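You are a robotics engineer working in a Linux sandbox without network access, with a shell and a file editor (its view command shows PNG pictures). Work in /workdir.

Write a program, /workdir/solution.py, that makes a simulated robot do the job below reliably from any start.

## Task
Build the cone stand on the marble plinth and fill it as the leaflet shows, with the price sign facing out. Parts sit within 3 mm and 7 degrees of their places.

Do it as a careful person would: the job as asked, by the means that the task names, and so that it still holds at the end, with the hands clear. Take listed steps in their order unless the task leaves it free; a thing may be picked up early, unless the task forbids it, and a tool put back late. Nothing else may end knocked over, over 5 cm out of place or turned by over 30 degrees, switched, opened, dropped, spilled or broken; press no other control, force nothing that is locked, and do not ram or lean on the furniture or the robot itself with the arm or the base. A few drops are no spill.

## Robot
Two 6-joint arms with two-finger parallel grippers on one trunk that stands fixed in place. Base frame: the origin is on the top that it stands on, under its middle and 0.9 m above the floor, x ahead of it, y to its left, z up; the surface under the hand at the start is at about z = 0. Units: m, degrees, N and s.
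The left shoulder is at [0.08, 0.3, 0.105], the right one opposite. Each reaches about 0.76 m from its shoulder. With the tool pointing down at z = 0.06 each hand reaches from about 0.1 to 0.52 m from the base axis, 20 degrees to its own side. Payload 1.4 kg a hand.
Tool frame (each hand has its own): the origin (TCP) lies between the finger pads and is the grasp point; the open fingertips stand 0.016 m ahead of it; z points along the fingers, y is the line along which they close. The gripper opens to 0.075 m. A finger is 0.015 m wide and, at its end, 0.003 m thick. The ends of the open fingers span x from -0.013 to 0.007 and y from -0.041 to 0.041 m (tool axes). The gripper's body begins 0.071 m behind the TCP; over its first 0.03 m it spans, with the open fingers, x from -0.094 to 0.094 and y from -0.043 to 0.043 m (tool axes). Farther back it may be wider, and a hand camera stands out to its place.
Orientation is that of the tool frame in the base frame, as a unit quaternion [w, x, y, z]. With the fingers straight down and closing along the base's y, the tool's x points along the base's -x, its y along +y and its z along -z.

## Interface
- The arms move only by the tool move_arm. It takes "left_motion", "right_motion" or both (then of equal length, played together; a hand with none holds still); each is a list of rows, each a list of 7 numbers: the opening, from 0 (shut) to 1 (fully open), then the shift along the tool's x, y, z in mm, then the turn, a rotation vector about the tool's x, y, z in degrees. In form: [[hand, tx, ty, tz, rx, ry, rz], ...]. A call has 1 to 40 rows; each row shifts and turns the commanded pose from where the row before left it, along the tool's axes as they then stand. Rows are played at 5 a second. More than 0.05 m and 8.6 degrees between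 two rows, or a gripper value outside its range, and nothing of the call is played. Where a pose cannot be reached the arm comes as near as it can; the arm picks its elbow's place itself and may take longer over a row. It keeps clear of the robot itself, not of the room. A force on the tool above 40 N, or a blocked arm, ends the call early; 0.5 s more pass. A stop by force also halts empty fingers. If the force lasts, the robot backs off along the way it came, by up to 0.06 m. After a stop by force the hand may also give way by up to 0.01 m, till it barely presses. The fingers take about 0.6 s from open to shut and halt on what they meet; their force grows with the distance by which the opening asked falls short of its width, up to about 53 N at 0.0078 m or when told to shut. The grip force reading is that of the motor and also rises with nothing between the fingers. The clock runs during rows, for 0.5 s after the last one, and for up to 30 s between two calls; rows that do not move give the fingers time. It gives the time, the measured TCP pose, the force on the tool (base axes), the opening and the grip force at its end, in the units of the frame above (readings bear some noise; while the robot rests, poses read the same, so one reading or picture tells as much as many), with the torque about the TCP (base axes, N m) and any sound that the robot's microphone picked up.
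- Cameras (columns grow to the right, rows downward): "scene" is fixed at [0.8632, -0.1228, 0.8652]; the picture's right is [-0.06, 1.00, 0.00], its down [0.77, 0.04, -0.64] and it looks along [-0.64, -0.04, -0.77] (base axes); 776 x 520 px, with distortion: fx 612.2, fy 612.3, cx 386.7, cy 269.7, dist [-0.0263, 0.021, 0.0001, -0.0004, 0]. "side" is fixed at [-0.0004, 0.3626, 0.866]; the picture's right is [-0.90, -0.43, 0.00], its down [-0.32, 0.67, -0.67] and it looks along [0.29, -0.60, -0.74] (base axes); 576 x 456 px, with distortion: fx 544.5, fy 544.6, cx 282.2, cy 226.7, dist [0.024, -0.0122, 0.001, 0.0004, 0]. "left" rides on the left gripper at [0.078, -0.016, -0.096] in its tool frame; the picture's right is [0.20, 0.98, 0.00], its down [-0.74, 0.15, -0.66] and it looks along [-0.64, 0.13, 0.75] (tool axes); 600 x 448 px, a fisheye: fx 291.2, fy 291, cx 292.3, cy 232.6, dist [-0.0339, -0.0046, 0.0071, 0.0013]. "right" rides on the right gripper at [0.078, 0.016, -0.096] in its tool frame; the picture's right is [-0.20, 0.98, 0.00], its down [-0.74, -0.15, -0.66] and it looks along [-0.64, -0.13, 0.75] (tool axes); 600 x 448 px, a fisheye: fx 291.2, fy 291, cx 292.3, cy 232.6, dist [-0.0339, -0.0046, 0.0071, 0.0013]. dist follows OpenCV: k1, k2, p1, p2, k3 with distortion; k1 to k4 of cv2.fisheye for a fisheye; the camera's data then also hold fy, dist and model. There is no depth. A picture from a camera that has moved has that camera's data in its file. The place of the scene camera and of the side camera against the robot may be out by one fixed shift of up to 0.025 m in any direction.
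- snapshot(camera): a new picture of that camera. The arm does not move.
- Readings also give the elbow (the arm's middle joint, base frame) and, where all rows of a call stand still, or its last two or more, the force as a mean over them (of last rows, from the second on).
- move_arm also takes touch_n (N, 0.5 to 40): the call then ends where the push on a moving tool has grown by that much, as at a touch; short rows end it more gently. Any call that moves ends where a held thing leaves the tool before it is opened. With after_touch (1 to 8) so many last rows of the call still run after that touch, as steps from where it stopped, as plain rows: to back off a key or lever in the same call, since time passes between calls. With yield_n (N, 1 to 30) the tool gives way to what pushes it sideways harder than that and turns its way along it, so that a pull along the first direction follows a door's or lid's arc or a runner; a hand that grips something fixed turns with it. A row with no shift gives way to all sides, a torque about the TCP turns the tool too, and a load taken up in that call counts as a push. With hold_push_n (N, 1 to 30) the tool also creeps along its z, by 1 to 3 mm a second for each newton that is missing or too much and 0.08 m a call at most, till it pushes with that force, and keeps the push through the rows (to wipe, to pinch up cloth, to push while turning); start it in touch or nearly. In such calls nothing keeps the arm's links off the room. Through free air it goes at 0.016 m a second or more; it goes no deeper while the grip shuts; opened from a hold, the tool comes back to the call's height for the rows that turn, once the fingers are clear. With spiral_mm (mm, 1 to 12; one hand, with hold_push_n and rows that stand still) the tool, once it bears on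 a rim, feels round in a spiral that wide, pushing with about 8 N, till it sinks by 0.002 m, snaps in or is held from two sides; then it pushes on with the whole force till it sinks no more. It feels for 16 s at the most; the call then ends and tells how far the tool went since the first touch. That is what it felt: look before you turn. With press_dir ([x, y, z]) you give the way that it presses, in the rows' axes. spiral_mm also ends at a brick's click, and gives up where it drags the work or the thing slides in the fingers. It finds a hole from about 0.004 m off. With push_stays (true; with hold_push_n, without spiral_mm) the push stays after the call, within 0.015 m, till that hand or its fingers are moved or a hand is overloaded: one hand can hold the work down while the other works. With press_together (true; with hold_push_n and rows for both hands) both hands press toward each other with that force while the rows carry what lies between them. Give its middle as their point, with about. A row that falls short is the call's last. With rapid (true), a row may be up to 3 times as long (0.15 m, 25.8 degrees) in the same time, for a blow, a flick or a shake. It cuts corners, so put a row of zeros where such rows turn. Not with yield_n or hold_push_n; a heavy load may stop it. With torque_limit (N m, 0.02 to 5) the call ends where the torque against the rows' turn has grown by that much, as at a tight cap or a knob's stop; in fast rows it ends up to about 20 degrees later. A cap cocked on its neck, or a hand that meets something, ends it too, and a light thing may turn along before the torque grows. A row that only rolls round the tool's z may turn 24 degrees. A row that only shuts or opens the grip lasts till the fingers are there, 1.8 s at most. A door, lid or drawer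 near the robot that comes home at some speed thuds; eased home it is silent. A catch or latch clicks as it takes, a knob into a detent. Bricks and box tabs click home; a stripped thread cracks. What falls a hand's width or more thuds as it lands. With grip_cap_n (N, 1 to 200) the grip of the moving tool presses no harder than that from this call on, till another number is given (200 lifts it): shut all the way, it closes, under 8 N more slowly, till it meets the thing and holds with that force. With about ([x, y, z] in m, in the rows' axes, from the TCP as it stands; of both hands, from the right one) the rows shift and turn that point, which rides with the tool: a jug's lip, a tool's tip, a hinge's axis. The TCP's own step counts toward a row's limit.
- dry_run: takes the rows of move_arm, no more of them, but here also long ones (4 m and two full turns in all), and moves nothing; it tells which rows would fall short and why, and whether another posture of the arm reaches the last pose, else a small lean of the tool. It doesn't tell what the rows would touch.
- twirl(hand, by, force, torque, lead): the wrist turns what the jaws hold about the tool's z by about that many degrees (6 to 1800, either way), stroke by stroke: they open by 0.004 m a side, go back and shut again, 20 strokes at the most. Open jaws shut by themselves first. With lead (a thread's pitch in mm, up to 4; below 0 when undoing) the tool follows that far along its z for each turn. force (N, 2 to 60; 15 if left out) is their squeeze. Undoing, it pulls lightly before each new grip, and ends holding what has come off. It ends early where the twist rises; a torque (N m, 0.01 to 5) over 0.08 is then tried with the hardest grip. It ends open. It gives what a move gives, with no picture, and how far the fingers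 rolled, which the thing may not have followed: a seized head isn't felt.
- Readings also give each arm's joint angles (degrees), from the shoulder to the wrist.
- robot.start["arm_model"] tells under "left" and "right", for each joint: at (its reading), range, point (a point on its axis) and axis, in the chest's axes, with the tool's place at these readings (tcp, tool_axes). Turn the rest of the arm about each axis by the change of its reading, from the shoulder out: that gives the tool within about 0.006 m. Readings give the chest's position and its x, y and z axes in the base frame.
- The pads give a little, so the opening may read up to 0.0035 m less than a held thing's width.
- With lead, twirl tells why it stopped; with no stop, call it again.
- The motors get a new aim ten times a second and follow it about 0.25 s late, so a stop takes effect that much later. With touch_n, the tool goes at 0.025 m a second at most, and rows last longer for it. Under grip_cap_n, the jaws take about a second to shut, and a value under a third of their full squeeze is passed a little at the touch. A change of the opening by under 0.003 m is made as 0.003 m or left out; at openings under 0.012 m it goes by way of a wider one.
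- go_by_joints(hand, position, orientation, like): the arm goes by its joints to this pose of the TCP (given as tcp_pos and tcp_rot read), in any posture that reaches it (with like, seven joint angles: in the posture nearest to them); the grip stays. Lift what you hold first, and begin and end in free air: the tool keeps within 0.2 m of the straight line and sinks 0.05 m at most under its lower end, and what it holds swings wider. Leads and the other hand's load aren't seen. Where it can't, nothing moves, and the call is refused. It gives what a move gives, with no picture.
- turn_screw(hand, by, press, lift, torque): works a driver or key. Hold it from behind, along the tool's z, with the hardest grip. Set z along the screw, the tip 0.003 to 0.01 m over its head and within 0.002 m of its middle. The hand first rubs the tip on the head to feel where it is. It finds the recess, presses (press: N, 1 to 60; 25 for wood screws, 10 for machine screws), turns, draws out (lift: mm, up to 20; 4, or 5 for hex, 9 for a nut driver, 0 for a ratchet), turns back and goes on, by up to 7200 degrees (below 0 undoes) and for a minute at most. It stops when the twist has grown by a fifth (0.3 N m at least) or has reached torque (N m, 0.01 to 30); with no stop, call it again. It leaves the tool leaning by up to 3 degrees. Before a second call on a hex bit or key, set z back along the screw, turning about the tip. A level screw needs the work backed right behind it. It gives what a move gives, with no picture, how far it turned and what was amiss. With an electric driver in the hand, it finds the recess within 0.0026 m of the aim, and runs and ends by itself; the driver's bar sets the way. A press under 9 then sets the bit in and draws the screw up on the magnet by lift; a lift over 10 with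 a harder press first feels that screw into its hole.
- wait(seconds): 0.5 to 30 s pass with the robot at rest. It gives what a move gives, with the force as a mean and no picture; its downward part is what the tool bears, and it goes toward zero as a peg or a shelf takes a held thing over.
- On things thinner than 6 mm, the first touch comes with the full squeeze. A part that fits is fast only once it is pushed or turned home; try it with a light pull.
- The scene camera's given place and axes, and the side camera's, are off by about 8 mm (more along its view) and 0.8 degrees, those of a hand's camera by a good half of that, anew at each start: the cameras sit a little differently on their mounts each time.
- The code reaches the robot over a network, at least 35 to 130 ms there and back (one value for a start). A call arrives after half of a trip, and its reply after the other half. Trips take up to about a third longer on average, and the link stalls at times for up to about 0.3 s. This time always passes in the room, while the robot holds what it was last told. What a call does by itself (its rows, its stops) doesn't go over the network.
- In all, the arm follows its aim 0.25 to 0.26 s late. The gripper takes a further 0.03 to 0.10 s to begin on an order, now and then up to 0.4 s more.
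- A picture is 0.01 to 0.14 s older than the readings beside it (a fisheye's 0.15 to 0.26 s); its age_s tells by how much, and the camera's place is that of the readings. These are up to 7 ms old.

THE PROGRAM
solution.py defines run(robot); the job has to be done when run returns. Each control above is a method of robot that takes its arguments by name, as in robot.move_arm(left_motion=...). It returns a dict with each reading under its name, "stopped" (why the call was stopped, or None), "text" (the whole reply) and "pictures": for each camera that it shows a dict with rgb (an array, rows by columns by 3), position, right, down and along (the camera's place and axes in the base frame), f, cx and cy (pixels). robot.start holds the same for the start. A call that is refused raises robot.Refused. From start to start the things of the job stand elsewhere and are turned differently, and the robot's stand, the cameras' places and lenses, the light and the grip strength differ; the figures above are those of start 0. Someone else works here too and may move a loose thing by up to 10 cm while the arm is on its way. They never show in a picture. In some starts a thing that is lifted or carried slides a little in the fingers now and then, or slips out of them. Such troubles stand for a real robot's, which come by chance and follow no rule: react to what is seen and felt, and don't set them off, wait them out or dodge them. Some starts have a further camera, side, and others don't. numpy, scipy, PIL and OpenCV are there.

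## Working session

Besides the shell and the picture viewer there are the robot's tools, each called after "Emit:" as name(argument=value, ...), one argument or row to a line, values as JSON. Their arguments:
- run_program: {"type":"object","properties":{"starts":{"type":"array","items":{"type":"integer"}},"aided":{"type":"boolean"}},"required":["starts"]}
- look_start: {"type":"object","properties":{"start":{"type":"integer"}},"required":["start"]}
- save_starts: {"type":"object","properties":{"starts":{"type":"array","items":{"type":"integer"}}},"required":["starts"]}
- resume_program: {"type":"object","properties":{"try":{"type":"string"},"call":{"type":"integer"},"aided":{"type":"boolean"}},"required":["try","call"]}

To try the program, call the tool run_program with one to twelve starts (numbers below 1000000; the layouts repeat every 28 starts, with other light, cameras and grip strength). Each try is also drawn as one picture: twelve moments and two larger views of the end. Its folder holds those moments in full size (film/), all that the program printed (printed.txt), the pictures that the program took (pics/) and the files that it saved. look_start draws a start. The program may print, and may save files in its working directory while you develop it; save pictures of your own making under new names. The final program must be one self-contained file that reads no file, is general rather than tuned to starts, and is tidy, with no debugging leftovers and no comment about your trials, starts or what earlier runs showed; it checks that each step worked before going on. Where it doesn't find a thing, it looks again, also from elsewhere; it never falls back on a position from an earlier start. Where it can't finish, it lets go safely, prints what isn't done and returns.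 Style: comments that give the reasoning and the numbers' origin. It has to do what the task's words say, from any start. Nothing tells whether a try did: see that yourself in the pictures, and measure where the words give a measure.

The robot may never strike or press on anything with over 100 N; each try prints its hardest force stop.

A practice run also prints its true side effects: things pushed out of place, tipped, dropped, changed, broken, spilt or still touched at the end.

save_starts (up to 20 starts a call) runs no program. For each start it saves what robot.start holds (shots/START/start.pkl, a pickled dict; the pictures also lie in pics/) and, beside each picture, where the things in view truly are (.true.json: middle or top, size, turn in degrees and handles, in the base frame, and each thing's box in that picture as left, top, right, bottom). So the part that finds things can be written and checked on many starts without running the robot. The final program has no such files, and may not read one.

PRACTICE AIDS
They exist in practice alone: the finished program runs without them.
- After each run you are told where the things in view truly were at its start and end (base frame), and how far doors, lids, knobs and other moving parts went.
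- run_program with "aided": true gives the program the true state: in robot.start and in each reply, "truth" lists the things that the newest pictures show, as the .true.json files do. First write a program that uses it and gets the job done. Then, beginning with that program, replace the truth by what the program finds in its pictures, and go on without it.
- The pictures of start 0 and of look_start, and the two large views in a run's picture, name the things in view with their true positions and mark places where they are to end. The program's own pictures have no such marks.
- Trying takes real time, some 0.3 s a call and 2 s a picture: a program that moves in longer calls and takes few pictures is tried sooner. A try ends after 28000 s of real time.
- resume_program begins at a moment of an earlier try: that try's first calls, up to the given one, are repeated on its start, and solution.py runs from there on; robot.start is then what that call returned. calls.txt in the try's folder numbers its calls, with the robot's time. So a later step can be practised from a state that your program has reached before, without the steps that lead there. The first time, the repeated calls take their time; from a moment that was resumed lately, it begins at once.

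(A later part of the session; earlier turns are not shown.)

```bash
cd /workdir; ls; wc -l src/*.py dev/*.py; cat mk.sh; cat src/p1_maths.py
```

```text
__pycache__
a1.py
a2.py
a3.py
a4.py
a5.py
ana.py
cal18.pkl
cm.py
dev
dv.py
fake.py
geo.py
kin0.py
mk.sh
mont.py
pics
rp.py
runs
shots
solution.py
src
start0
t1.py
t10.py
t11.py
t2.py
t3.py
t4.py
t5.py
t6.py
t7.py
t8.py
t9.py
tr.py
v
   195 src/p1_maths.py
   268 src/p2_shapes.py
   263 src/p3_belief.py
   312 src/p4_vision.py
   219 src/p5_plan.py
   170 src/p6_move.py
   302 src/p7_job.py
    84 dev/hook.py
     9 dev/m1.py
    13 dev/m2.py
     2 dev/m3.py
    31 dev/x1.py
    37 dev/x2.py
    33 dev/x3.py
    19 dev/x4.py
    41 dev/x_cal18.py
    99 dev/x_lib.py
  2097 total
#!/bin/bash
cd /workdir; cat src/p*.py dev/hook.py dev/$1.py > solution.py; python -m py_compile solution.py && wc -l solution.py
"""Build the cone stand on the marble plinth and fill it as the leaflet shows.

The leaflet's steps: two uprights into the plinth's end slots, the shelf onto their tabs, the
red, yellow and green cone into the shelf (left to right, seen from the sign's side), and last
the price sign into its slot with the text facing out.

The arms read their own pose wrong by several degrees, while the slots leave half a millimetre
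of play. So the program fits the outlines of the known shapes to the hand cameras' pictures and
feeds them to one Kalman filter, which learns the errors of both arms together with the places
of all things. Grasps, views and paths are planned on that estimate, and every pick and every
placing is checked in new pictures.

Lengths are in mm and angles in radians; the robot's interface is converted where it is called.
"""
import itertools

import cv2
import numpy as np
from numpy.linalg import inv, norm
from scipy.spatial.transform import Rotation

DEG = np.pi / 180
X, Y, Z = np.eye(3)
EYE = np.eye(4)
RANDOM = np.random.default_rng(1)


class Trouble(Exception):
    """A step did not work; the message says what is amiss."""


# ---------------------------------------------------------------- poses
# Poses are 4 x 4 matrices. All helpers also take stacks of them.

def rotation(vector):
    vector = np.array(vector, float)
    return Rotation.from_rotvec(vector.reshape(-1, 3)).as_matrix().reshape(*vector.shape[:-1], 3, 3)


def pose(R, p):
    R, p = np.asarray(R, float), np.asarray(p, float)
    T = np.zeros(np.broadcast_shapes(R.shape[:-2], p.shape[:-1]) + (4, 4))
    T[..., :3, :3], T[..., :3, 3], T[..., 3, 3] = R, p, 1
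    return T


def shift(x, y, z):
    return pose(np.eye(3), np.stack(np.broadcast_arrays(x, y, z), -1))


def turn(axis, angle):
    return pose(rotation(np.multiply.outer(angle, axis)), np.zeros(3))


def motion(step):
    """The pose that a six-vector (shift, rotation vector) stands for."""
    step = np.asarray(step, float)
    return pose(rotation(step[..., 3:]), step[..., :3])


def step_between(A, B):
    """The six-vector that takes pose A to pose B, in A's own axes."""
    D = inv(A) @ B
    return np.r_[D[:3, 3], Rotation.from_matrix(D[:3, :3]).as_rotvec()]


def adjoint(T):
    """Converts a small step in T's own axes into the same motion in the outer axes."""
    R = T[:3, :3]
    return np.block([[R, np.cross(T[:3, 3], R.T).T], [np.zeros((3, 3)), R]])


def moved(T, points):
    return points @ np.swapaxes(T[..., :3, :3], -1, -2) + T[..., None, :3, 3]


def unit(v):
    return v / np.maximum(norm(v, axis=-1, keepdims=True), 1e-9)


def dot(a, b):
    return np.einsum('...i,...i', a, b)


def spread(shift_mm, turn_deg):
    """Standard deviations of a pose, each given for all three axes or axis by axis."""
    return np.r_[np.broadcast_to(shift_mm, 3), np.broadcast_to(turn_deg, 3) * DEG]


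def straight(A, B, step_mm=12, step_deg=4):
    """Poses on the straight way from A to B, both included."""
    step = step_between(A, B)
    count = int(max(norm(step[:3]) / step_mm, norm(step[3:]) / (step_deg * DEG))) + 1
    return A @ motion(np.linspace(0, 1, count + 1)[:, None] * step)


# ---------------------------------------------------------------- the arm's build
# Link lengths and joint ranges are those of robot.start["arm_model"], with each joint's zero
# moved so that all joints at zero make the offsets below line up with the base axes.

JOINT_AXES = np.array([Z, Y, Y, Y, X, Z])
LINKS = np.array([[0, 0, 0], [20, 0, 0], [0, 0, 264], [245, 0, 60], [0, 0, -74], [0, 0, 0]], float)
FLANGE = pose(np.diag([-1, 1, -1]), [-44, 0, -166.3])
JOINT_LOW = np.array([-148, -88, -88, -178, -88, -118]) * DEG
JOINT_HIGH = np.array([148, 118, 85, -2, 88, 118]) * DEG
SHOULDERS = {'left': shift(60, 300, 105), 'right': shift(60, -300, 105)}


def link_frames(base, q):
    """The frames of the six joints and of the tool, (..., 7, 4, 4)."""
    T, frames = base, []
    for joint, (axis, link) in enumerate(zip(JOINT_AXES, LINKS)):
        T = T @ pose(rotation(q[..., joint, None] * axis), link)
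        frames.append(T)
    return np.stack(frames + [T @ FLANGE], -3)


def joint_angles(base, tool):
    """Joint angles for tool poses, in closed form; NaN where the arm is too short.

    The last two axes meet in a point of the arm's upright plane, which gives the first joint.
    The tool's z then gives the wrist's pitch and yaw, and a triangle shoulder and elbow."""
    T = inv(base) @ tool @ inv(FLANGE)
    x, y, z = np.moveaxis(T[..., :3, 3], -1, 0)
    heading = np.arctan2(y, x)
    R = rotation(-heading[..., None] * Z) @ T[..., :3, :3]
    yaw = -np.arcsin(np.clip(R[..., 1, 2], -1, 1))
    pitch = np.arctan2(R[..., 0, 2], R[..., 2, 2])
    roll = np.arctan2(R[..., 1, 0], R[..., 1, 1])
    out = np.hypot(x, y) - LINKS[1, 0] - LINKS[4, 2] * np.sin(pitch)
    up = z - LINKS[4, 2] * np.cos(pitch)
    upper, fore = norm(LINKS[2]), norm(LINKS[3])
    cosine = (out ** 2 + up ** 2 - upper ** 2 - fore ** 2) / (2 * upper * fore)
    bend = np.where(abs(cosine) <= 1, np.arccos(np.clip(cosine, -1, 1)), np.nan)
    shoulder = np.arctan2(out, up) - np.arctan2(fore * np.sin(bend), upper + fore * np.cos(bend))
    elbow = bend - np.arctan2(LINKS[3, 0], LINKS[3, 2])
    return np.stack([heading, shoulder, elbow, pitch - shoulder - elbow, yaw, roll], -1)


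def joint_room(q):
    """How far the tightest joint is from its end; a nearly straight elbow counts as an end."""
    straight_elbow = 12 * DEG - np.arctan2(LINKS[3, 0], LINKS[3, 2])
    room = np.minimum(np.minimum(q - JOINT_LOW, JOINT_HIGH - q).min(-1), q[..., 2] - straight_elbow)
    return np.nan_to_num(room, nan=-1)


def weight_torques(frames):
    """Torque (N m) of the arm's own weight about each joint; the masses (kg) are rough guesses
    that only set the shape of the sag, whose size the filter learns."""
    p = frames[:, :3, 3] / 1000
    axes = np.einsum('jab,jb->ja', frames[:6, :3, :3], JOINT_AXES)
    masses = [(1, 1.2, (p[1] + p[2]) / 2), (2, 1.0, (p[2] + p[3]) / 2), (3, 0.4, p[4]),
              (5, 0.9, p[5] - 0.06 * axes[5])]
    torques = np.zeros(6)
    for last, mass, centre in masses:
        torques[:last + 1] += dot(np.cross(centre - p[:last + 1], -9.8 * mass * Z), axes[:last + 1])
    return torques


# The robot's bulk as balls (x, y, z, radius), for clearance and for what hides what. The sizes
# are those of the task's description, filled in from pictures of one hand taken by the other.
GAP_OPEN = 75.0
FINGER_SECTIONS = [(13.5, -2, 3), (8, -7, 3.5), (2, -12, 4), (-5, -18, 5), (-13, -26, 6.5),
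                   (-22, -35, 9.5), (-33, -47, 14), (-45, -66, 19), (-58, -92, 23)]  # z, back, thick
FINGER = np.array([(x, thick / 2, z, thick / 2 + 0.3) for z, back, thick in FINGER_SECTIONS
                   for x in np.linspace(back + thick / 2, 8 - thick / 2,
                                        int((8 - back) / max(6, 1.2 * thick)) + 1)]
                  + [(4, thick - 4, z, 4.5) for z, back, thick in FINGER_SECTIONS[-4:]])
PALM = np.array([(x, y, -78, 18) for x in (-74, -52, -30, -9) for y in (-25, 0, 25)]
                + [(-44, 0, z, 33) for z in (-105, -135, -165)]
                + [(x, 0, -118, 12) for x in (0, 20, 40, 60)] + [(90, 0, -113, 24)], float)
ARM_BALLS = ([(0, (0, 0, z), 42) for z in (-70, -30)]
             + [(1, (0, 0, z), 40) for z in np.linspace(0, 264, 7)]
             + [(2, (x, 0, 60), 36) for x in np.linspace(10, 245, 7)]
             + [(3, (0, 0, -40), 38), (3, (30, 0, -74), 38), (3, (65, 0, -74), 38)])  # frame, centre, radius


def hand_balls(side, gap):
    """The balls of a hand in its tool frame; the fingers come first."""
    finger = FINGER + [0, gap / 2, 0, 0]
    palm = PALM.copy()
    palm[:, 1] += (-16 if side == 'left' else 16) * np.clip((palm[:, 0] + 9) / 99, 0, 1)
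    return np.vstack([finger, finger * [1, -1, 1, 1], palm])


def arm_balls(frames):
    index, centres, radii = (np.array(column) for column in zip(*ARM_BALLS))
    at = moved(frames[..., index, :, :], centres[:, None, :].astype(float))[..., 0, :]
    return np.concatenate([at, np.broadcast_to(radii[:, None], at.shape[:-1] + (1,))], -1)


def moved_balls(T, balls):
    at = moved(T, balls[:, :3])
    return np.concatenate([at, np.broadcast_to(balls[:, 3:], at.shape[:-1] + (1,))], -1)
```

```bash
cd /workdir; cat src/p2_shapes.py src/p3_belief.py
```

```text
# ---------------------------------------------------------------- the things' shapes
# All measures were fitted to pictures of the parts from many sides.

WHITE, DARK, WOOD, PINK, RED, YELLOW, GREEN = range(7)
ON_EDGE = turn(X, 90 * DEG)  # stands an outline up: its second axis becomes z


class Solid:
    """An outline with holes and its distance field. It is extruded to its thickness, or,
    without one, turned about its second axis."""

    def __init__(self, rings, thickness=None, frame=EYE):
        self.rings = [np.array(ring, float) for ring in rings]
        self.thickness, self.frame = thickness, frame
        low, high = self.rings[0].min(0), self.rings[0].max(0)
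        half = thickness / 2 if thickness else high[0]
        self.low, self.high = np.r_[low, -half], np.r_[high, half]
        self.pixel, self.corner = max(0.25, (high - low).max() / 600), low - 12
        mask = np.zeros(((high - low + 24) / self.pixel).astype(int)[::-1], np.uint8)
        cv2.fillPoly(mask, [np.rint((ring - self.corner) / self.pixel * 16).astype(np.int32)
                            for ring in self.rings], 1, shift=4)
        self.field = self.pixel * (cv2.distanceTransform(1 - mask, cv2.DIST_L2, 5)
                                   - cv2.distanceTransform(mask, cv2.DIST_L2, 5))

    def box_distance(self, points):
        beyond = np.maximum(self.low - points, points - self.high)
        return norm(np.maximum(beyond, 0), axis=-1) + np.minimum(beyond.max(-1), 0)

    def distance(self, points):
        """Signed distance of points given in the solid's own frame."""
        u, v, w = np.moveaxis(points, -1, 0)
        if not self.thickness:
            u = np.hypot(u, w)
        rows, columns = self.field.shape
        flat = self.field[np.clip((v - self.corner[1]) / self.pixel + 0.5, 0, rows - 1).astype(int),
                          np.clip((u - self.corner[0]) / self.pixel + 0.5, 0, columns - 1).astype(int)]
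        if self.thickness:
            deep = abs(w) - self.thickness / 2
            flat = np.where((flat > 0) & (deep > 0), np.hypot(flat, deep), np.maximum(flat, deep))
        return np.maximum(flat, self.box_distance(points))

    def blocks(self, eye, points):
        """Which of the sight lines from the eye to the points pass through the solid."""
        ray = points - eye
        ends = (np.array([self.low, self.high])[:, None] - eye) / np.where(ray == 0, 1e-9, ray)
        enter = np.maximum(ends.min(0).max(-1), 0)
        leave = np.minimum(ends.max(0).min(-1), 1 - 1.5 / norm(ray, axis=-1))
        hit = enter < leave
        along = np.linspace(enter[hit], leave[hit], 14)[1:-1, :, None]
        hit[hit] = self.distance(eye + along * ray[hit]).min(0, initial=1) < -0.5
        return hit

    def balls(self):
        """Balls that fill the solid, for its clearance while it is carried."""
        if not self.thickness:
            heights = np.linspace(self.low[1] + 2, self.high[1] - 8, 14)
            centres = np.outer(heights, Y)
            radii = np.maximum(-self.distance(centres), 2) + 1
        else:
            half = self.thickness / 2
            axes = [np.linspace(low + half, high - half, int((high - low) / (3.5 * half)) + 2)
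                    for low, high in zip(self.low[:2], self.high[:2])]
            centres = np.array(list(itertools.product(*axes, [0])))
            centres = centres[self.distance(centres) < 1]
            radii = np.full(len(centres), half)
        return np.c_[moved(self.frame, centres), radii]


def disc(radius, x=0, y=0):
    angles = np.linspace(0, 2 * np.pi, 64, endpoint=False)
    return radius * np.c_[np.cos(angles), np.sin(angles)] + [x, y]


def oblong(width, height, x=0, y=0, corner=0):
    """A rectangle, counter-clockwise, with rounded corners if a radius is given."""
    signs = np.array([(1, 1), (-1, 1), (-1, -1), (1, -1)])
    centres = signs * [width / 2 - corner, height / 2 - corner] + [x, y]
    return np.repeat(centres, 16, 0) + disc(corner) if corner else centres


def mirrored(half):
    """The whole outline of a right half that is listed from bottom to top."""
    half = np.array(half, float)
    return np.vstack([half, half[::-1] * [-1, 1]])


def block(size, centre):
    return Solid([oblong(*size[:2])], size[2], shift(*centre))


def ring_edges(ring, spacing, frame, level, face, colour, always, hole=False):
    """Samples along a ring that lies at a level of a frame, on a face that looks up or down.

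    A row holds the point, the normal of that face, the normal of the wall beside it, whether
    the edge shows whenever its face does (or only as a silhouette), and its inner colour."""
    sides = np.roll(ring, -1, 0) - ring
    lengths = norm(sides, axis=1)
    ends = np.cumsum(lengths)
    count = max(int(ends[-1] / spacing), 8)
    arcs = (np.arange(count) + 0.5) * ends[-1] / count
    side = np.searchsorted(ends, arcs)
    along = unit(sides)
    points = ring[side] + along[side] * (arcs - ends[side] + lengths[side])[:, None]
    sharp = ring[dot(along, np.roll(along, 1, 0)) < 0.85]
    keep = norm(points[:, None] - sharp, axis=2).min(1, initial=9) > 1.2  # corners blur
    walls = np.c_[along[side, 1], -along[side, 0], np.zeros(count)] * (-1 if hole else 1)
    return np.c_[moved(frame, np.c_[points, np.full(count, level)]),
                 np.tile(face * frame[:3, 2], (count, 1)), walls @ frame[:3, :3].T,
                 np.full(count, always), np.full(count, colour)][keep]


def solid_edges(solid, spacing, colour, rings=(0,), faces=(1, -1), always=False):
    return np.vstack([ring_edges(solid.rings[ring], spacing, solid.frame, face * solid.thickness / 2,
                                 face, colour, always, hole=ring > 0)
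                      for ring in rings for face in faces])


def corner_edges(solid, colour):
    """Samples on the short edges that run across a plate at its outer corners."""
    ring, R = solid.rings[0], solid.frame[:3, :3]
    along = unit(np.roll(ring, -1, 0) - ring)
    walls = np.c_[along[:, 1], -along[:, 0], np.zeros(len(ring))]
    before = np.roll(walls, 1, 0)
    return np.array([np.r_[moved(solid.frame, np.array([[*ring[i], level]]))[0], R @ before[i],
                           R @ unit(walls[i] - before[i] * dot(walls[i], before[i])), False, colour]
                     for i in np.flatnonzero(np.cross(before, walls)[:, 2] > 0.7)
                     for level in (-solid.thickness / 5, solid.thickness / 5)])


class Shape:
    """What is known of a kind of thing.

    rests: the poses in which it lies or stands on a surface at z = 0.
    symmetries: the turns that leave it looking the same.
    roughness: how far (mm) even a perfect fit of this model may be off."""

    def __init__(self, colour, solids, edges, rests=(EYE,), symmetries=(EYE,), roughness=0.15):
        self.colour, self.solids = colour, solids
        self.size = norm(solids[0].high - solids[0].low)
        self.roughness = np.diag(spread(roughness, 1.5 * roughness / self.size / DEG) ** 2)
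        self.edges = np.vstack(edges)
        self.colours = self.edges[:, 10].astype(int)
        self.rests, self.symmetries = np.array(rests), np.array(symmetries)
        self.balls = solids[0].balls()

    def outline(self, eye, pick=slice(None)):
        """The edge samples as seen from an eye in the shape's frame: their points, the directions
        across them that lead away from their colour, and whether they face the eye."""
        points, face, wall, always = np.split(self.edges[pick, :10], [3, 6, 9], 1)
        ray = unit(points - eye[..., None, :])
        a, b = dot(ray, face), dot(ray, wall)
        across = unit(abs(a)[..., None] * wall - (np.sign(a) * b)[..., None] * face)
        showing = np.where(always[:, 0] > 0, a < -0.2, (a < 0) != (b < 0))
        return np.broadcast_to(points, ray.shape), across, showing


class ConeShape(Shape):
    """A paper cone with a white band and snacks on top; z runs from the tip to the rim."""
    SLOPE, TIP, RIM, TOP = 0.2195, -66.5, 50.5, 66.5  # heights from the middle of the whole
    RIM_RADIUS = 28

    def __init__(self, colour):
        body = Solid([mirrored([(self.radius(self.TIP), self.TIP), (self.RIM_RADIUS, self.RIM),
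                                (19, self.TOP)])], frame=ON_EDGE)
        heights = np.r_[np.arange(self.TIP + 4, 31, 3.5), 42, 45, 48]
        flanks = np.zeros((2 * len(heights), 11))
        flanks[:, 2], flanks[:, 9], flanks[:, 10] = np.repeat(heights, 2), np.tile([1, -1], len(heights)), colour
        self.flank_count = len(flanks)
        lean = np.arctan(self.SLOPE)
        lying = shift(0, 0, self.radius(0) * np.cos(lean)) @ turn(Y, 90 * DEG - lean)
        super().__init__(colour, [body], [flanks, self.hoop(34, 1, colour), self.hoop(39, -1, colour),
                                          self.hoop(self.RIM, 1, colour)],
                         [lying, shift(0, 0, -self.TIP)], turn(Z, np.arange(0, 360, 15) * DEG), 0.5)

    def radius(self, height):
        return self.RIM_RADIUS + self.SLOPE * (height - self.RIM)

    def hoop(self, height, way, colour):
        """Samples on a circle where the paper's colour ends, going up (way = 1) or down."""
        out = np.c_[disc(1)[::2], np.zeros(32)]
        return np.c_[out * self.radius(height) + height * Z, unit(out - self.SLOPE * Z),
                     way * unit(out * self.SLOPE + Z), np.ones(32), np.full(32, colour)]

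    def outline(self, eye, pick=slice(None)):
        """The two flanks run where the sight lines graze the cone, so they move with the eye."""
        points, across, showing = (np.array(part) for part in super().outline(eye, pick))
        flank = np.arange(len(self.edges))[pick] < self.flank_count
        height, side = self.edges[pick][flank][:, [2, 9]].T
        x, y, z = np.moveaxis(eye[..., None, :], -1, 0)
        cosine = self.radius(z) / np.maximum(np.hypot(x, y), 1e-6)
        angle = np.arctan2(y, x) + side * np.arccos(np.clip(cosine, -1, 1))
        out = np.stack([np.cos(angle), np.sin(angle), 0 * angle], -1)
        points[..., flank, :] = out * self.radius(height)[:, None] + np.outer(height, Z)
        across[..., flank, :] = unit(out - self.SLOPE * Z)
        showing[..., flank] = abs(cosine) < 0.9
        return points, across, showing


HALF_TURN = turn(Z, np.pi)
PLINTH_TOP = 22
SLOT_X, ROW_Y, CONE_PITCH, SIGN_Y = 115, 14, 68, -40  # the plinth's holes; the sign's side is -y
UPRIGHT_FOOT, UPRIGHT_SHOULDER = -30.5, 25.5  # heights of the upright's ledges above its middle
SIGN_FOOT = -13


def plinth_shape():
    body = Solid([oblong(270, 116, corner=4), oblong(24.8, 6.8, 0, SIGN_Y)]
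                 + [oblong(6.8, 40.8, x, ROW_Y) for x in (-SLOT_X, SLOT_X)]
                 + [disc(7, x, ROW_Y) for x in (-CONE_PITCH, 0, CONE_PITCH)],
                 PLINTH_TOP, shift(0, 0, PLINTH_TOP / 2))
    return Shape(WHITE, [body], [solid_edges(body, 9, WHITE, faces=[1], always=True),
                                 solid_edges(body, 4, WHITE, range(1, 7), [1], always=True)])


def upright_shape():
    along = np.linspace(-1, 1, 21)
    waist = np.c_[19.3 + 8.7 * along ** 2, np.linspace(UPRIGHT_FOOT, UPRIGHT_SHOULDER, 21)]
    body = Solid([mirrored([(20, -43.5), (20, UPRIGHT_FOOT), *waist, (14, UPRIGHT_SHOULDER), (14, 43.5)])],
                 6, ON_EDGE)
    return Shape(PINK, [body], [solid_edges(body, 2.5, PINK), corner_edges(body, PINK)],
                 [shift(0, 0, 3) @ ON_EDGE], [EYE, HALF_TURN])


def shelf_shape():
    body = Solid([oblong(260, 58, corner=10)] + [disc(21, x) for x in (-CONE_PITCH, 0, CONE_PITCH)]
                 + [oblong(6.8, 28.8, x) for x in (-SLOT_X, SLOT_X)], 8)
    return Shape(WHITE, [body], [solid_edges(body, 6, WHITE, range(4)),
                                 solid_edges(body, 4, WHITE, (4, 5), always=True)],
                 [shift(0, 0, 4)], [EYE, HALF_TURN, turn(X, np.pi), turn(Y, np.pi)])


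def sign_shape():
    """The text is on a black panel on the face that looks along -y."""
    body = Solid([mirrored([(12, -26), (12, SIGN_FOOT), (29, SIGN_FOOT), (29, 26)])], 6, ON_EDGE)
    panel = ring_edges(oblong(54.5, 35.5, 0, 6.5), 2.5, ON_EDGE, 3, 1, DARK, True)
    return Shape(WOOD, [body], [solid_edges(body, 2.5, WOOD), corner_edges(body, WOOD), panel],
                 [shift(0, 0, 3) @ turn(X, way * 90 * DEG) for way in (1, -1)])


BOARD_TOP, HOLDER_TOP = 10, 24


def parts_board_shape():
    """A board with a slotted holder for the uprights and the sign, and two bearers for the shelf."""
    base = block((260, 280, BOARD_TOP), (0, 0, BOARD_TOP / 2))
    return Shape(WOOD, [base, block((50, 250, 14), (70, 0, 17))]
                 + [block((70, 16, 14), (-50, y, 17)) for y in (-95, 95)],
                 [solid_edges(base, 9, WOOD)], roughness=0.5)


def cone_board_shape():
    base, rack = block((260, 280, BOARD_TOP), (0, 0, BOARD_TOP / 2)), block((56, 250, 50), (-30, 0, 35))
    holes = [ring_edges(disc(14.5, -30, y), 4, EYE, 60, 1, DARK, True) for y in (-85, 0, 85)]
    return Shape(WOOD, [base, rack], [solid_edges(base, 9, WOOD)] + holes, roughness=0.5)


def leaflet_shape():
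    """A card that leans back on a stand and faces -y."""
    card = Solid([oblong(420, 300, 0, 150)], 3, shift(0, -95.5, 5) @ turn(X, 60.3 * DEG))
    stand = Solid([[(-92, 0), (97, 0), (40, 225)]], 270, turn(Z, 90 * DEG) @ ON_EDGE)
    return Shape(WHITE, [card, stand], [solid_edges(card, 9, WHITE, faces=[1], always=True)], roughness=3)


def cap_shape():
    body = Solid([disc(16)], 14, shift(0, 0, 7))
    return Shape(WHITE, [body], [solid_edges(body, 2.5, WHITE)], roughness=1)


# ---------------------------------------------------------------- what is believed

class Belief:
    """A Kalman filter over the arms' errors and the things' poses.

    Each member keeps its own mean, takes corrections by nudge() and tells by sensitivity() how
    the filter's variables move it (as a motion in the base axes). The covariance is kept here."""

    def __init__(self):
        self.members, self.cov = [], np.zeros((0, 0))

    def add(self, member, deviations):
        member.slot = slice(len(self.cov), len(self.cov) + len(deviations))
        self.members.append(member)
        self.cov = np.pad(self.cov, (0, len(deviations)))
        self.cov[member.slot, member.slot] = np.diag(np.square(deviations))

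    def fade(self, member, kept, deviations):
        """Keeps only a share of what is known of each variable; the rest is new doubt."""
        self.cov[member.slot] *= np.reshape(kept, (-1, 1))
        self.cov[:, member.slot] *= kept
        self.cov[member.slot, member.slot] += np.diag((1 - np.square(kept)) * np.square(deviations))

    def relation(self, viewer, thing):
        """The thing's pose in the viewer's frame, and how the variables move it (in its axes)."""
        count, T = len(self.cov), thing.pose
        return inv(viewer.pose) @ T, adjoint(inv(T)) @ (thing.sensitivity(count) - viewer.sensitivity(count))

    def doubt(self, viewer, thing):
        """The same pose with its covariance."""
        T, H = self.relation(viewer, thing)
        return T, H @ self.cov @ H.T + np.diag(spread(0.02, 0.01) ** 2)

    def surprise(self, viewer, thing, fit):
        """How far a fitted pose is from the believed one, in squared standard deviations."""
        T, cov = self.doubt(viewer, thing)
        away = step_between(fit.seen, T)
        return away @ np.linalg.solve(np.eye(6) + fit.information @ cov, fit.information @ away)

    def correct(self, viewer, thing, fit):
        """Takes in a fitted pose. The step is repeated, as first errors are far from linear."""
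        total, seen, information = np.zeros(len(self.cov)), fit.seen, fit.information
        for _ in range(3):
            T, H = self.relation(viewer, thing)
            gain = self.cov @ H.T @ inv(np.eye(6) + information @ H @ self.cov @ H.T) @ information
            step = gain @ (H @ total - step_between(seen, T)) - total
            total += step
            for member in self.members:
                member.nudge(step[member.slot])
        self.cov -= gain @ H @ self.cov
        self.cov = (self.cov + self.cov.T) / 2


class Body:
    """A member of the filter with a pose in the frame of what carries it: an arm, a thing or the table."""

    def __init__(self, belief):
        self.belief, self.carrier, self.local = belief, None, None
        belief.add(self, np.zeros(6))

    @property
    def known(self):
        return self.local is not None and (not isinstance(self.carrier, Body) or self.carrier.known)

    @property
    def pose(self):
        return self.carrier.pose @ self.local if self.carrier else self.local

    def scatter(self, deviations):
        """The covariance of the pose, for deviations along and about the carrier's axes."""
        A = np.kron(np.eye(2), self.local[:3, :3].T) * deviations
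        return A @ A.T

    def hand_over(self, carrier, deviations):
        """Leaves the body where it is, but has something else carry it."""
        self.put(carrier, inv(carrier.pose) @ self.pose if carrier else self.pose, deviations)

    def loosen(self, deviations):
        self.belief.cov[self.slot, self.slot] += self.scatter(deviations)

    def put(self, carrier, local, deviations):
        self.carrier, self.local = carrier, local
        self.belief.fade(self, np.zeros(6), np.zeros(6))
        self.loosen(deviations)

    def nudge(self, step):
        if self.local is not None:
            self.local = self.local @ motion(step)

    def sensitivity(self, count):
        J = self.carrier.sensitivity(count) if self.carrier else np.zeros((6, count))
        J[:, self.slot] += adjoint(self.pose)
        return J


class Thing(Body):
    """flat: it always stands level on the table. leeway: what a nudge or a slide may change.
    misses: in how many pictures it has failed to show since it was last seen.
    confirmed: a second picture has shown it where it was found."""

    def __init__(self, belief, name, shape, flat):
        super().__init__(belief)
        self.name, self.shape, self.flat = name, shape, flat
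        self.misses, self.confirmed = 0, False
        self.leeway = spread((4, 4, 0), (0, 0, 2)) if flat else spread(3, 500 / shape.size)

    @property
    def held(self):
        return isinstance(self.carrier, Arm)


class Arm:
    """An arm as it truly stands: its joint readings plus the errors that the filter learns."""
    BASE, OFFSET, SAG, PLAY, MOUNT = (slice(i, i + 6) for i in range(0, 30, 6))
    # The task gives 2 to 6 degrees for the hand, and about 5 mm and 0.5 degrees for its camera.
    # PLAY is backlash and all else that changes from one posture to the next.
    DEVIATIONS = np.r_[spread(4, 1.2), np.array([1, 1.5, 1.5, 2, 2, 4]) * DEG,
                       np.array([0, 0.15, 0.2, 1, 1, 0]) * DEG,
                       np.array([0.12, 0.1, 0.1, 0.15, 0.15, 0.2]) * DEG, spread((4, 4, 9), 0.4)]

    def __init__(self, belief, side, start):
        self.belief, self.side = belief, side
        self.errors = np.zeros(30)
        belief.add(self, self.DEVIATIONS)
        self.q, self.held = None, None
        self.take(start)
        self.command, self.grip = self.read, self.gap / GAP_OPEN
        self.camera = HandCamera(self, start['pictures'][side])

    def take(self, reply):
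        """Takes over the readings of a reply."""
        w, x, y, z = reply[self.side + '_tcp_rot']
        self.read = pose(Rotation.from_quat([x, y, z, w]).as_matrix(),
                         np.multiply(reply[self.side + '_tcp_pos'], 1000))
        self.gap = 1000 * reply[self.side + '_finger_gap']
        q = joint_angles(SHOULDERS[self.side], self.read)
        if np.isnan(q).any():  # rounding can put a stretched arm just out of its own reach
            q = np.delete(reply[self.side + '_joint angles'], 2) * DEG - np.array([0, 0, 90, 90, 90, 0]) * DEG
            q *= [-1, 1, 1, 1, 1, 1] if self.side == 'left' else [1, 1, 1, 1, -1, -1]
        if self.q is not None:
            change = np.maximum(abs(q - self.q) - 0.05 * DEG, 0)  # less is the readings' rounding
            kept = np.ones(30)
            kept[self.PLAY] = np.exp(-change / (1.5 * DEG) - norm(change) / (20 * DEG))
            self.errors *= kept
            self.belief.fade(self, kept, self.DEVIATIONS)
        self.q = q
        self.nudge(0)

    def strain(self, times):
        """Forgets the play, and allows so many times more of it: a touch bends the arm unseen."""
        kept = np.ones(30)
        kept[self.PLAY] = 0
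        self.belief.fade(self, kept, times * self.DEVIATIONS)
        self.nudge(self.errors * (kept - 1))

    def nudge(self, step):
        self.errors += step
        self.base = SHOULDERS[self.side] @ motion(self.errors[self.BASE])
        self.frames = link_frames(self.base, self.q + self.joint_errors(self.q))
        self.pose = self.frames[6]

    def joint_errors(self, q):
        torques = weight_torques(link_frames(EYE, q))
        return self.errors[self.OFFSET] + self.errors[self.SAG] * torques + self.errors[self.PLAY]

    def sensitivity(self, count, frames=None):
        frames = self.frames if frames is None else frames
        axes = np.einsum('jab,jb->ja', frames[:6, :3, :3], JOINT_AXES)
        joints = np.c_[np.cross(frames[:6, :3, 3], axes), axes].T
        J = np.zeros((6, count))
        J[:, self.slot] = np.c_[adjoint(self.base), joints, joints * weight_torques(frames), joints,
                                np.zeros((6, 6))]
        return J

    def posture(self, tool):
        """The true joint angles that put the tool at these poses."""
        return joint_angles(self.base, tool)

    def room(self, posture):
        """How far these postures are from the joints' ends, which hold for the readings."""
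        return joint_room(posture - self.errors[self.OFFSET])

    def reading_for(self, posture):
        """What the tool's pose will read in this true posture."""
        return link_frames(SHOULDERS[self.side], posture - self.joint_errors(posture))[6]

    def balls(self):
        return np.vstack([moved_balls(self.pose, hand_balls(self.side, self.gap)), arm_balls(self.frames)])


class Camera:
    """A lens in the model of cv2.fisheye: the radius in the picture is a polynomial of the angle."""

    def __init__(self, name, shot):
        self.name = name
        self.given = pose(np.array([shot['right'], shot['down'], shot['along']]).T, np.multiply(shot['position'], 1000))
        self.focal = np.array([shot['f'], shot['fy']], np.float32)
        self.centre = np.array([shot['cx'], shot['cy']], np.float32)
        self.size = np.array(shot['rgb'].shape[1::-1])
        self.bend, self.rim = np.array(shot['dist'], np.float32), 307  # a fisheye is black from 314 px out
        if shot['model'] != 'fisheye':  # over its narrow field, an ordinary lens fits the same model
            angles = np.linspace(0.01, 0.8, 50)
            flat, (k1, k2) = np.tan(angles), shot['dist'][:2]
            stretch = flat * (1 + k1 * flat ** 2 + k2 * flat ** 4) / angles - 1
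            self.bend = np.linalg.lstsq(angles[:, None] ** [2, 4, 6, 8], stretch)[0].astype(np.float32)
            self.rim = np.inf

    def project(self, points):
        points = np.asarray(points, np.float32)
        off_axis = np.hypot(points[..., 0], points[..., 1]) + 1e-9
        angle = np.arctan2(off_axis, points[..., 2])
        square, k = np.minimum(angle * angle, 2), self.bend
        scale = angle * (1 + square * (k[0] + square * (k[1] + square * (k[2] + square * k[3])))) / off_axis
        return points[..., :2] * scale[..., None] * self.focal + self.centre

    def rays(self, pixels):
        flat = (pixels - self.centre) / self.focal
        angles = np.linspace(0, 1.4, 200)
        radii = (self.project(np.c_[np.sin(angles), 0 * angles, np.cos(angles)])[:, 0]
                 - self.centre[0]) / self.focal[0]
        angle = np.interp(norm(flat, axis=-1), radii, angles)
        return np.c_[unit(flat) * np.sin(angle)[:, None], np.cos(angle)]

    def resolves(self, shape, poses):
        """Whether a shape at these poses in the camera's frame spans enough pixels to be told."""
        return self.focal[0] * shape.size > 40 * norm(poses[..., :3, 3], axis=-1)

    def covers(self, pixels):
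        """Which pixels lie well inside the picture."""
        u, v = pixels[..., 0], pixels[..., 1]
        return ((u > 3) & (v > 3) & (u < self.size[0] - 4) & (v < self.size[1] - 4)
                & ((u - self.centre[0]) ** 2 + (v - self.centre[1]) ** 2 < self.rim ** 2))


class FixedCamera(Camera, Body):
    """The camera that overlooks the table; the task gives its place to about 2 cm and 0.8 degrees."""

    def __init__(self, belief, name, shot):
        Camera.__init__(self, name, shot)
        Body.__init__(self, belief)
        self.put(None, self.given, spread(15, 0.7))


class HandCamera(Camera):

    def __init__(self, arm, shot):
        super().__init__(arm.side, shot)
        self.arm, self.given_mount = arm, inv(arm.read) @ self.given

    @property
    def mount(self):
        return self.given_mount @ motion(self.arm.errors[Arm.MOUNT])

    @property
    def pose(self):
        return self.arm.pose @ self.mount

    def sensitivity(self, count, frames=None):
        frames = self.arm.frames if frames is None else frames
        J = self.arm.sensitivity(count, frames)
        J[:, self.arm.slot][:, Arm.MOUNT] = adjoint(frames[6] @ self.mount)
        return J
```

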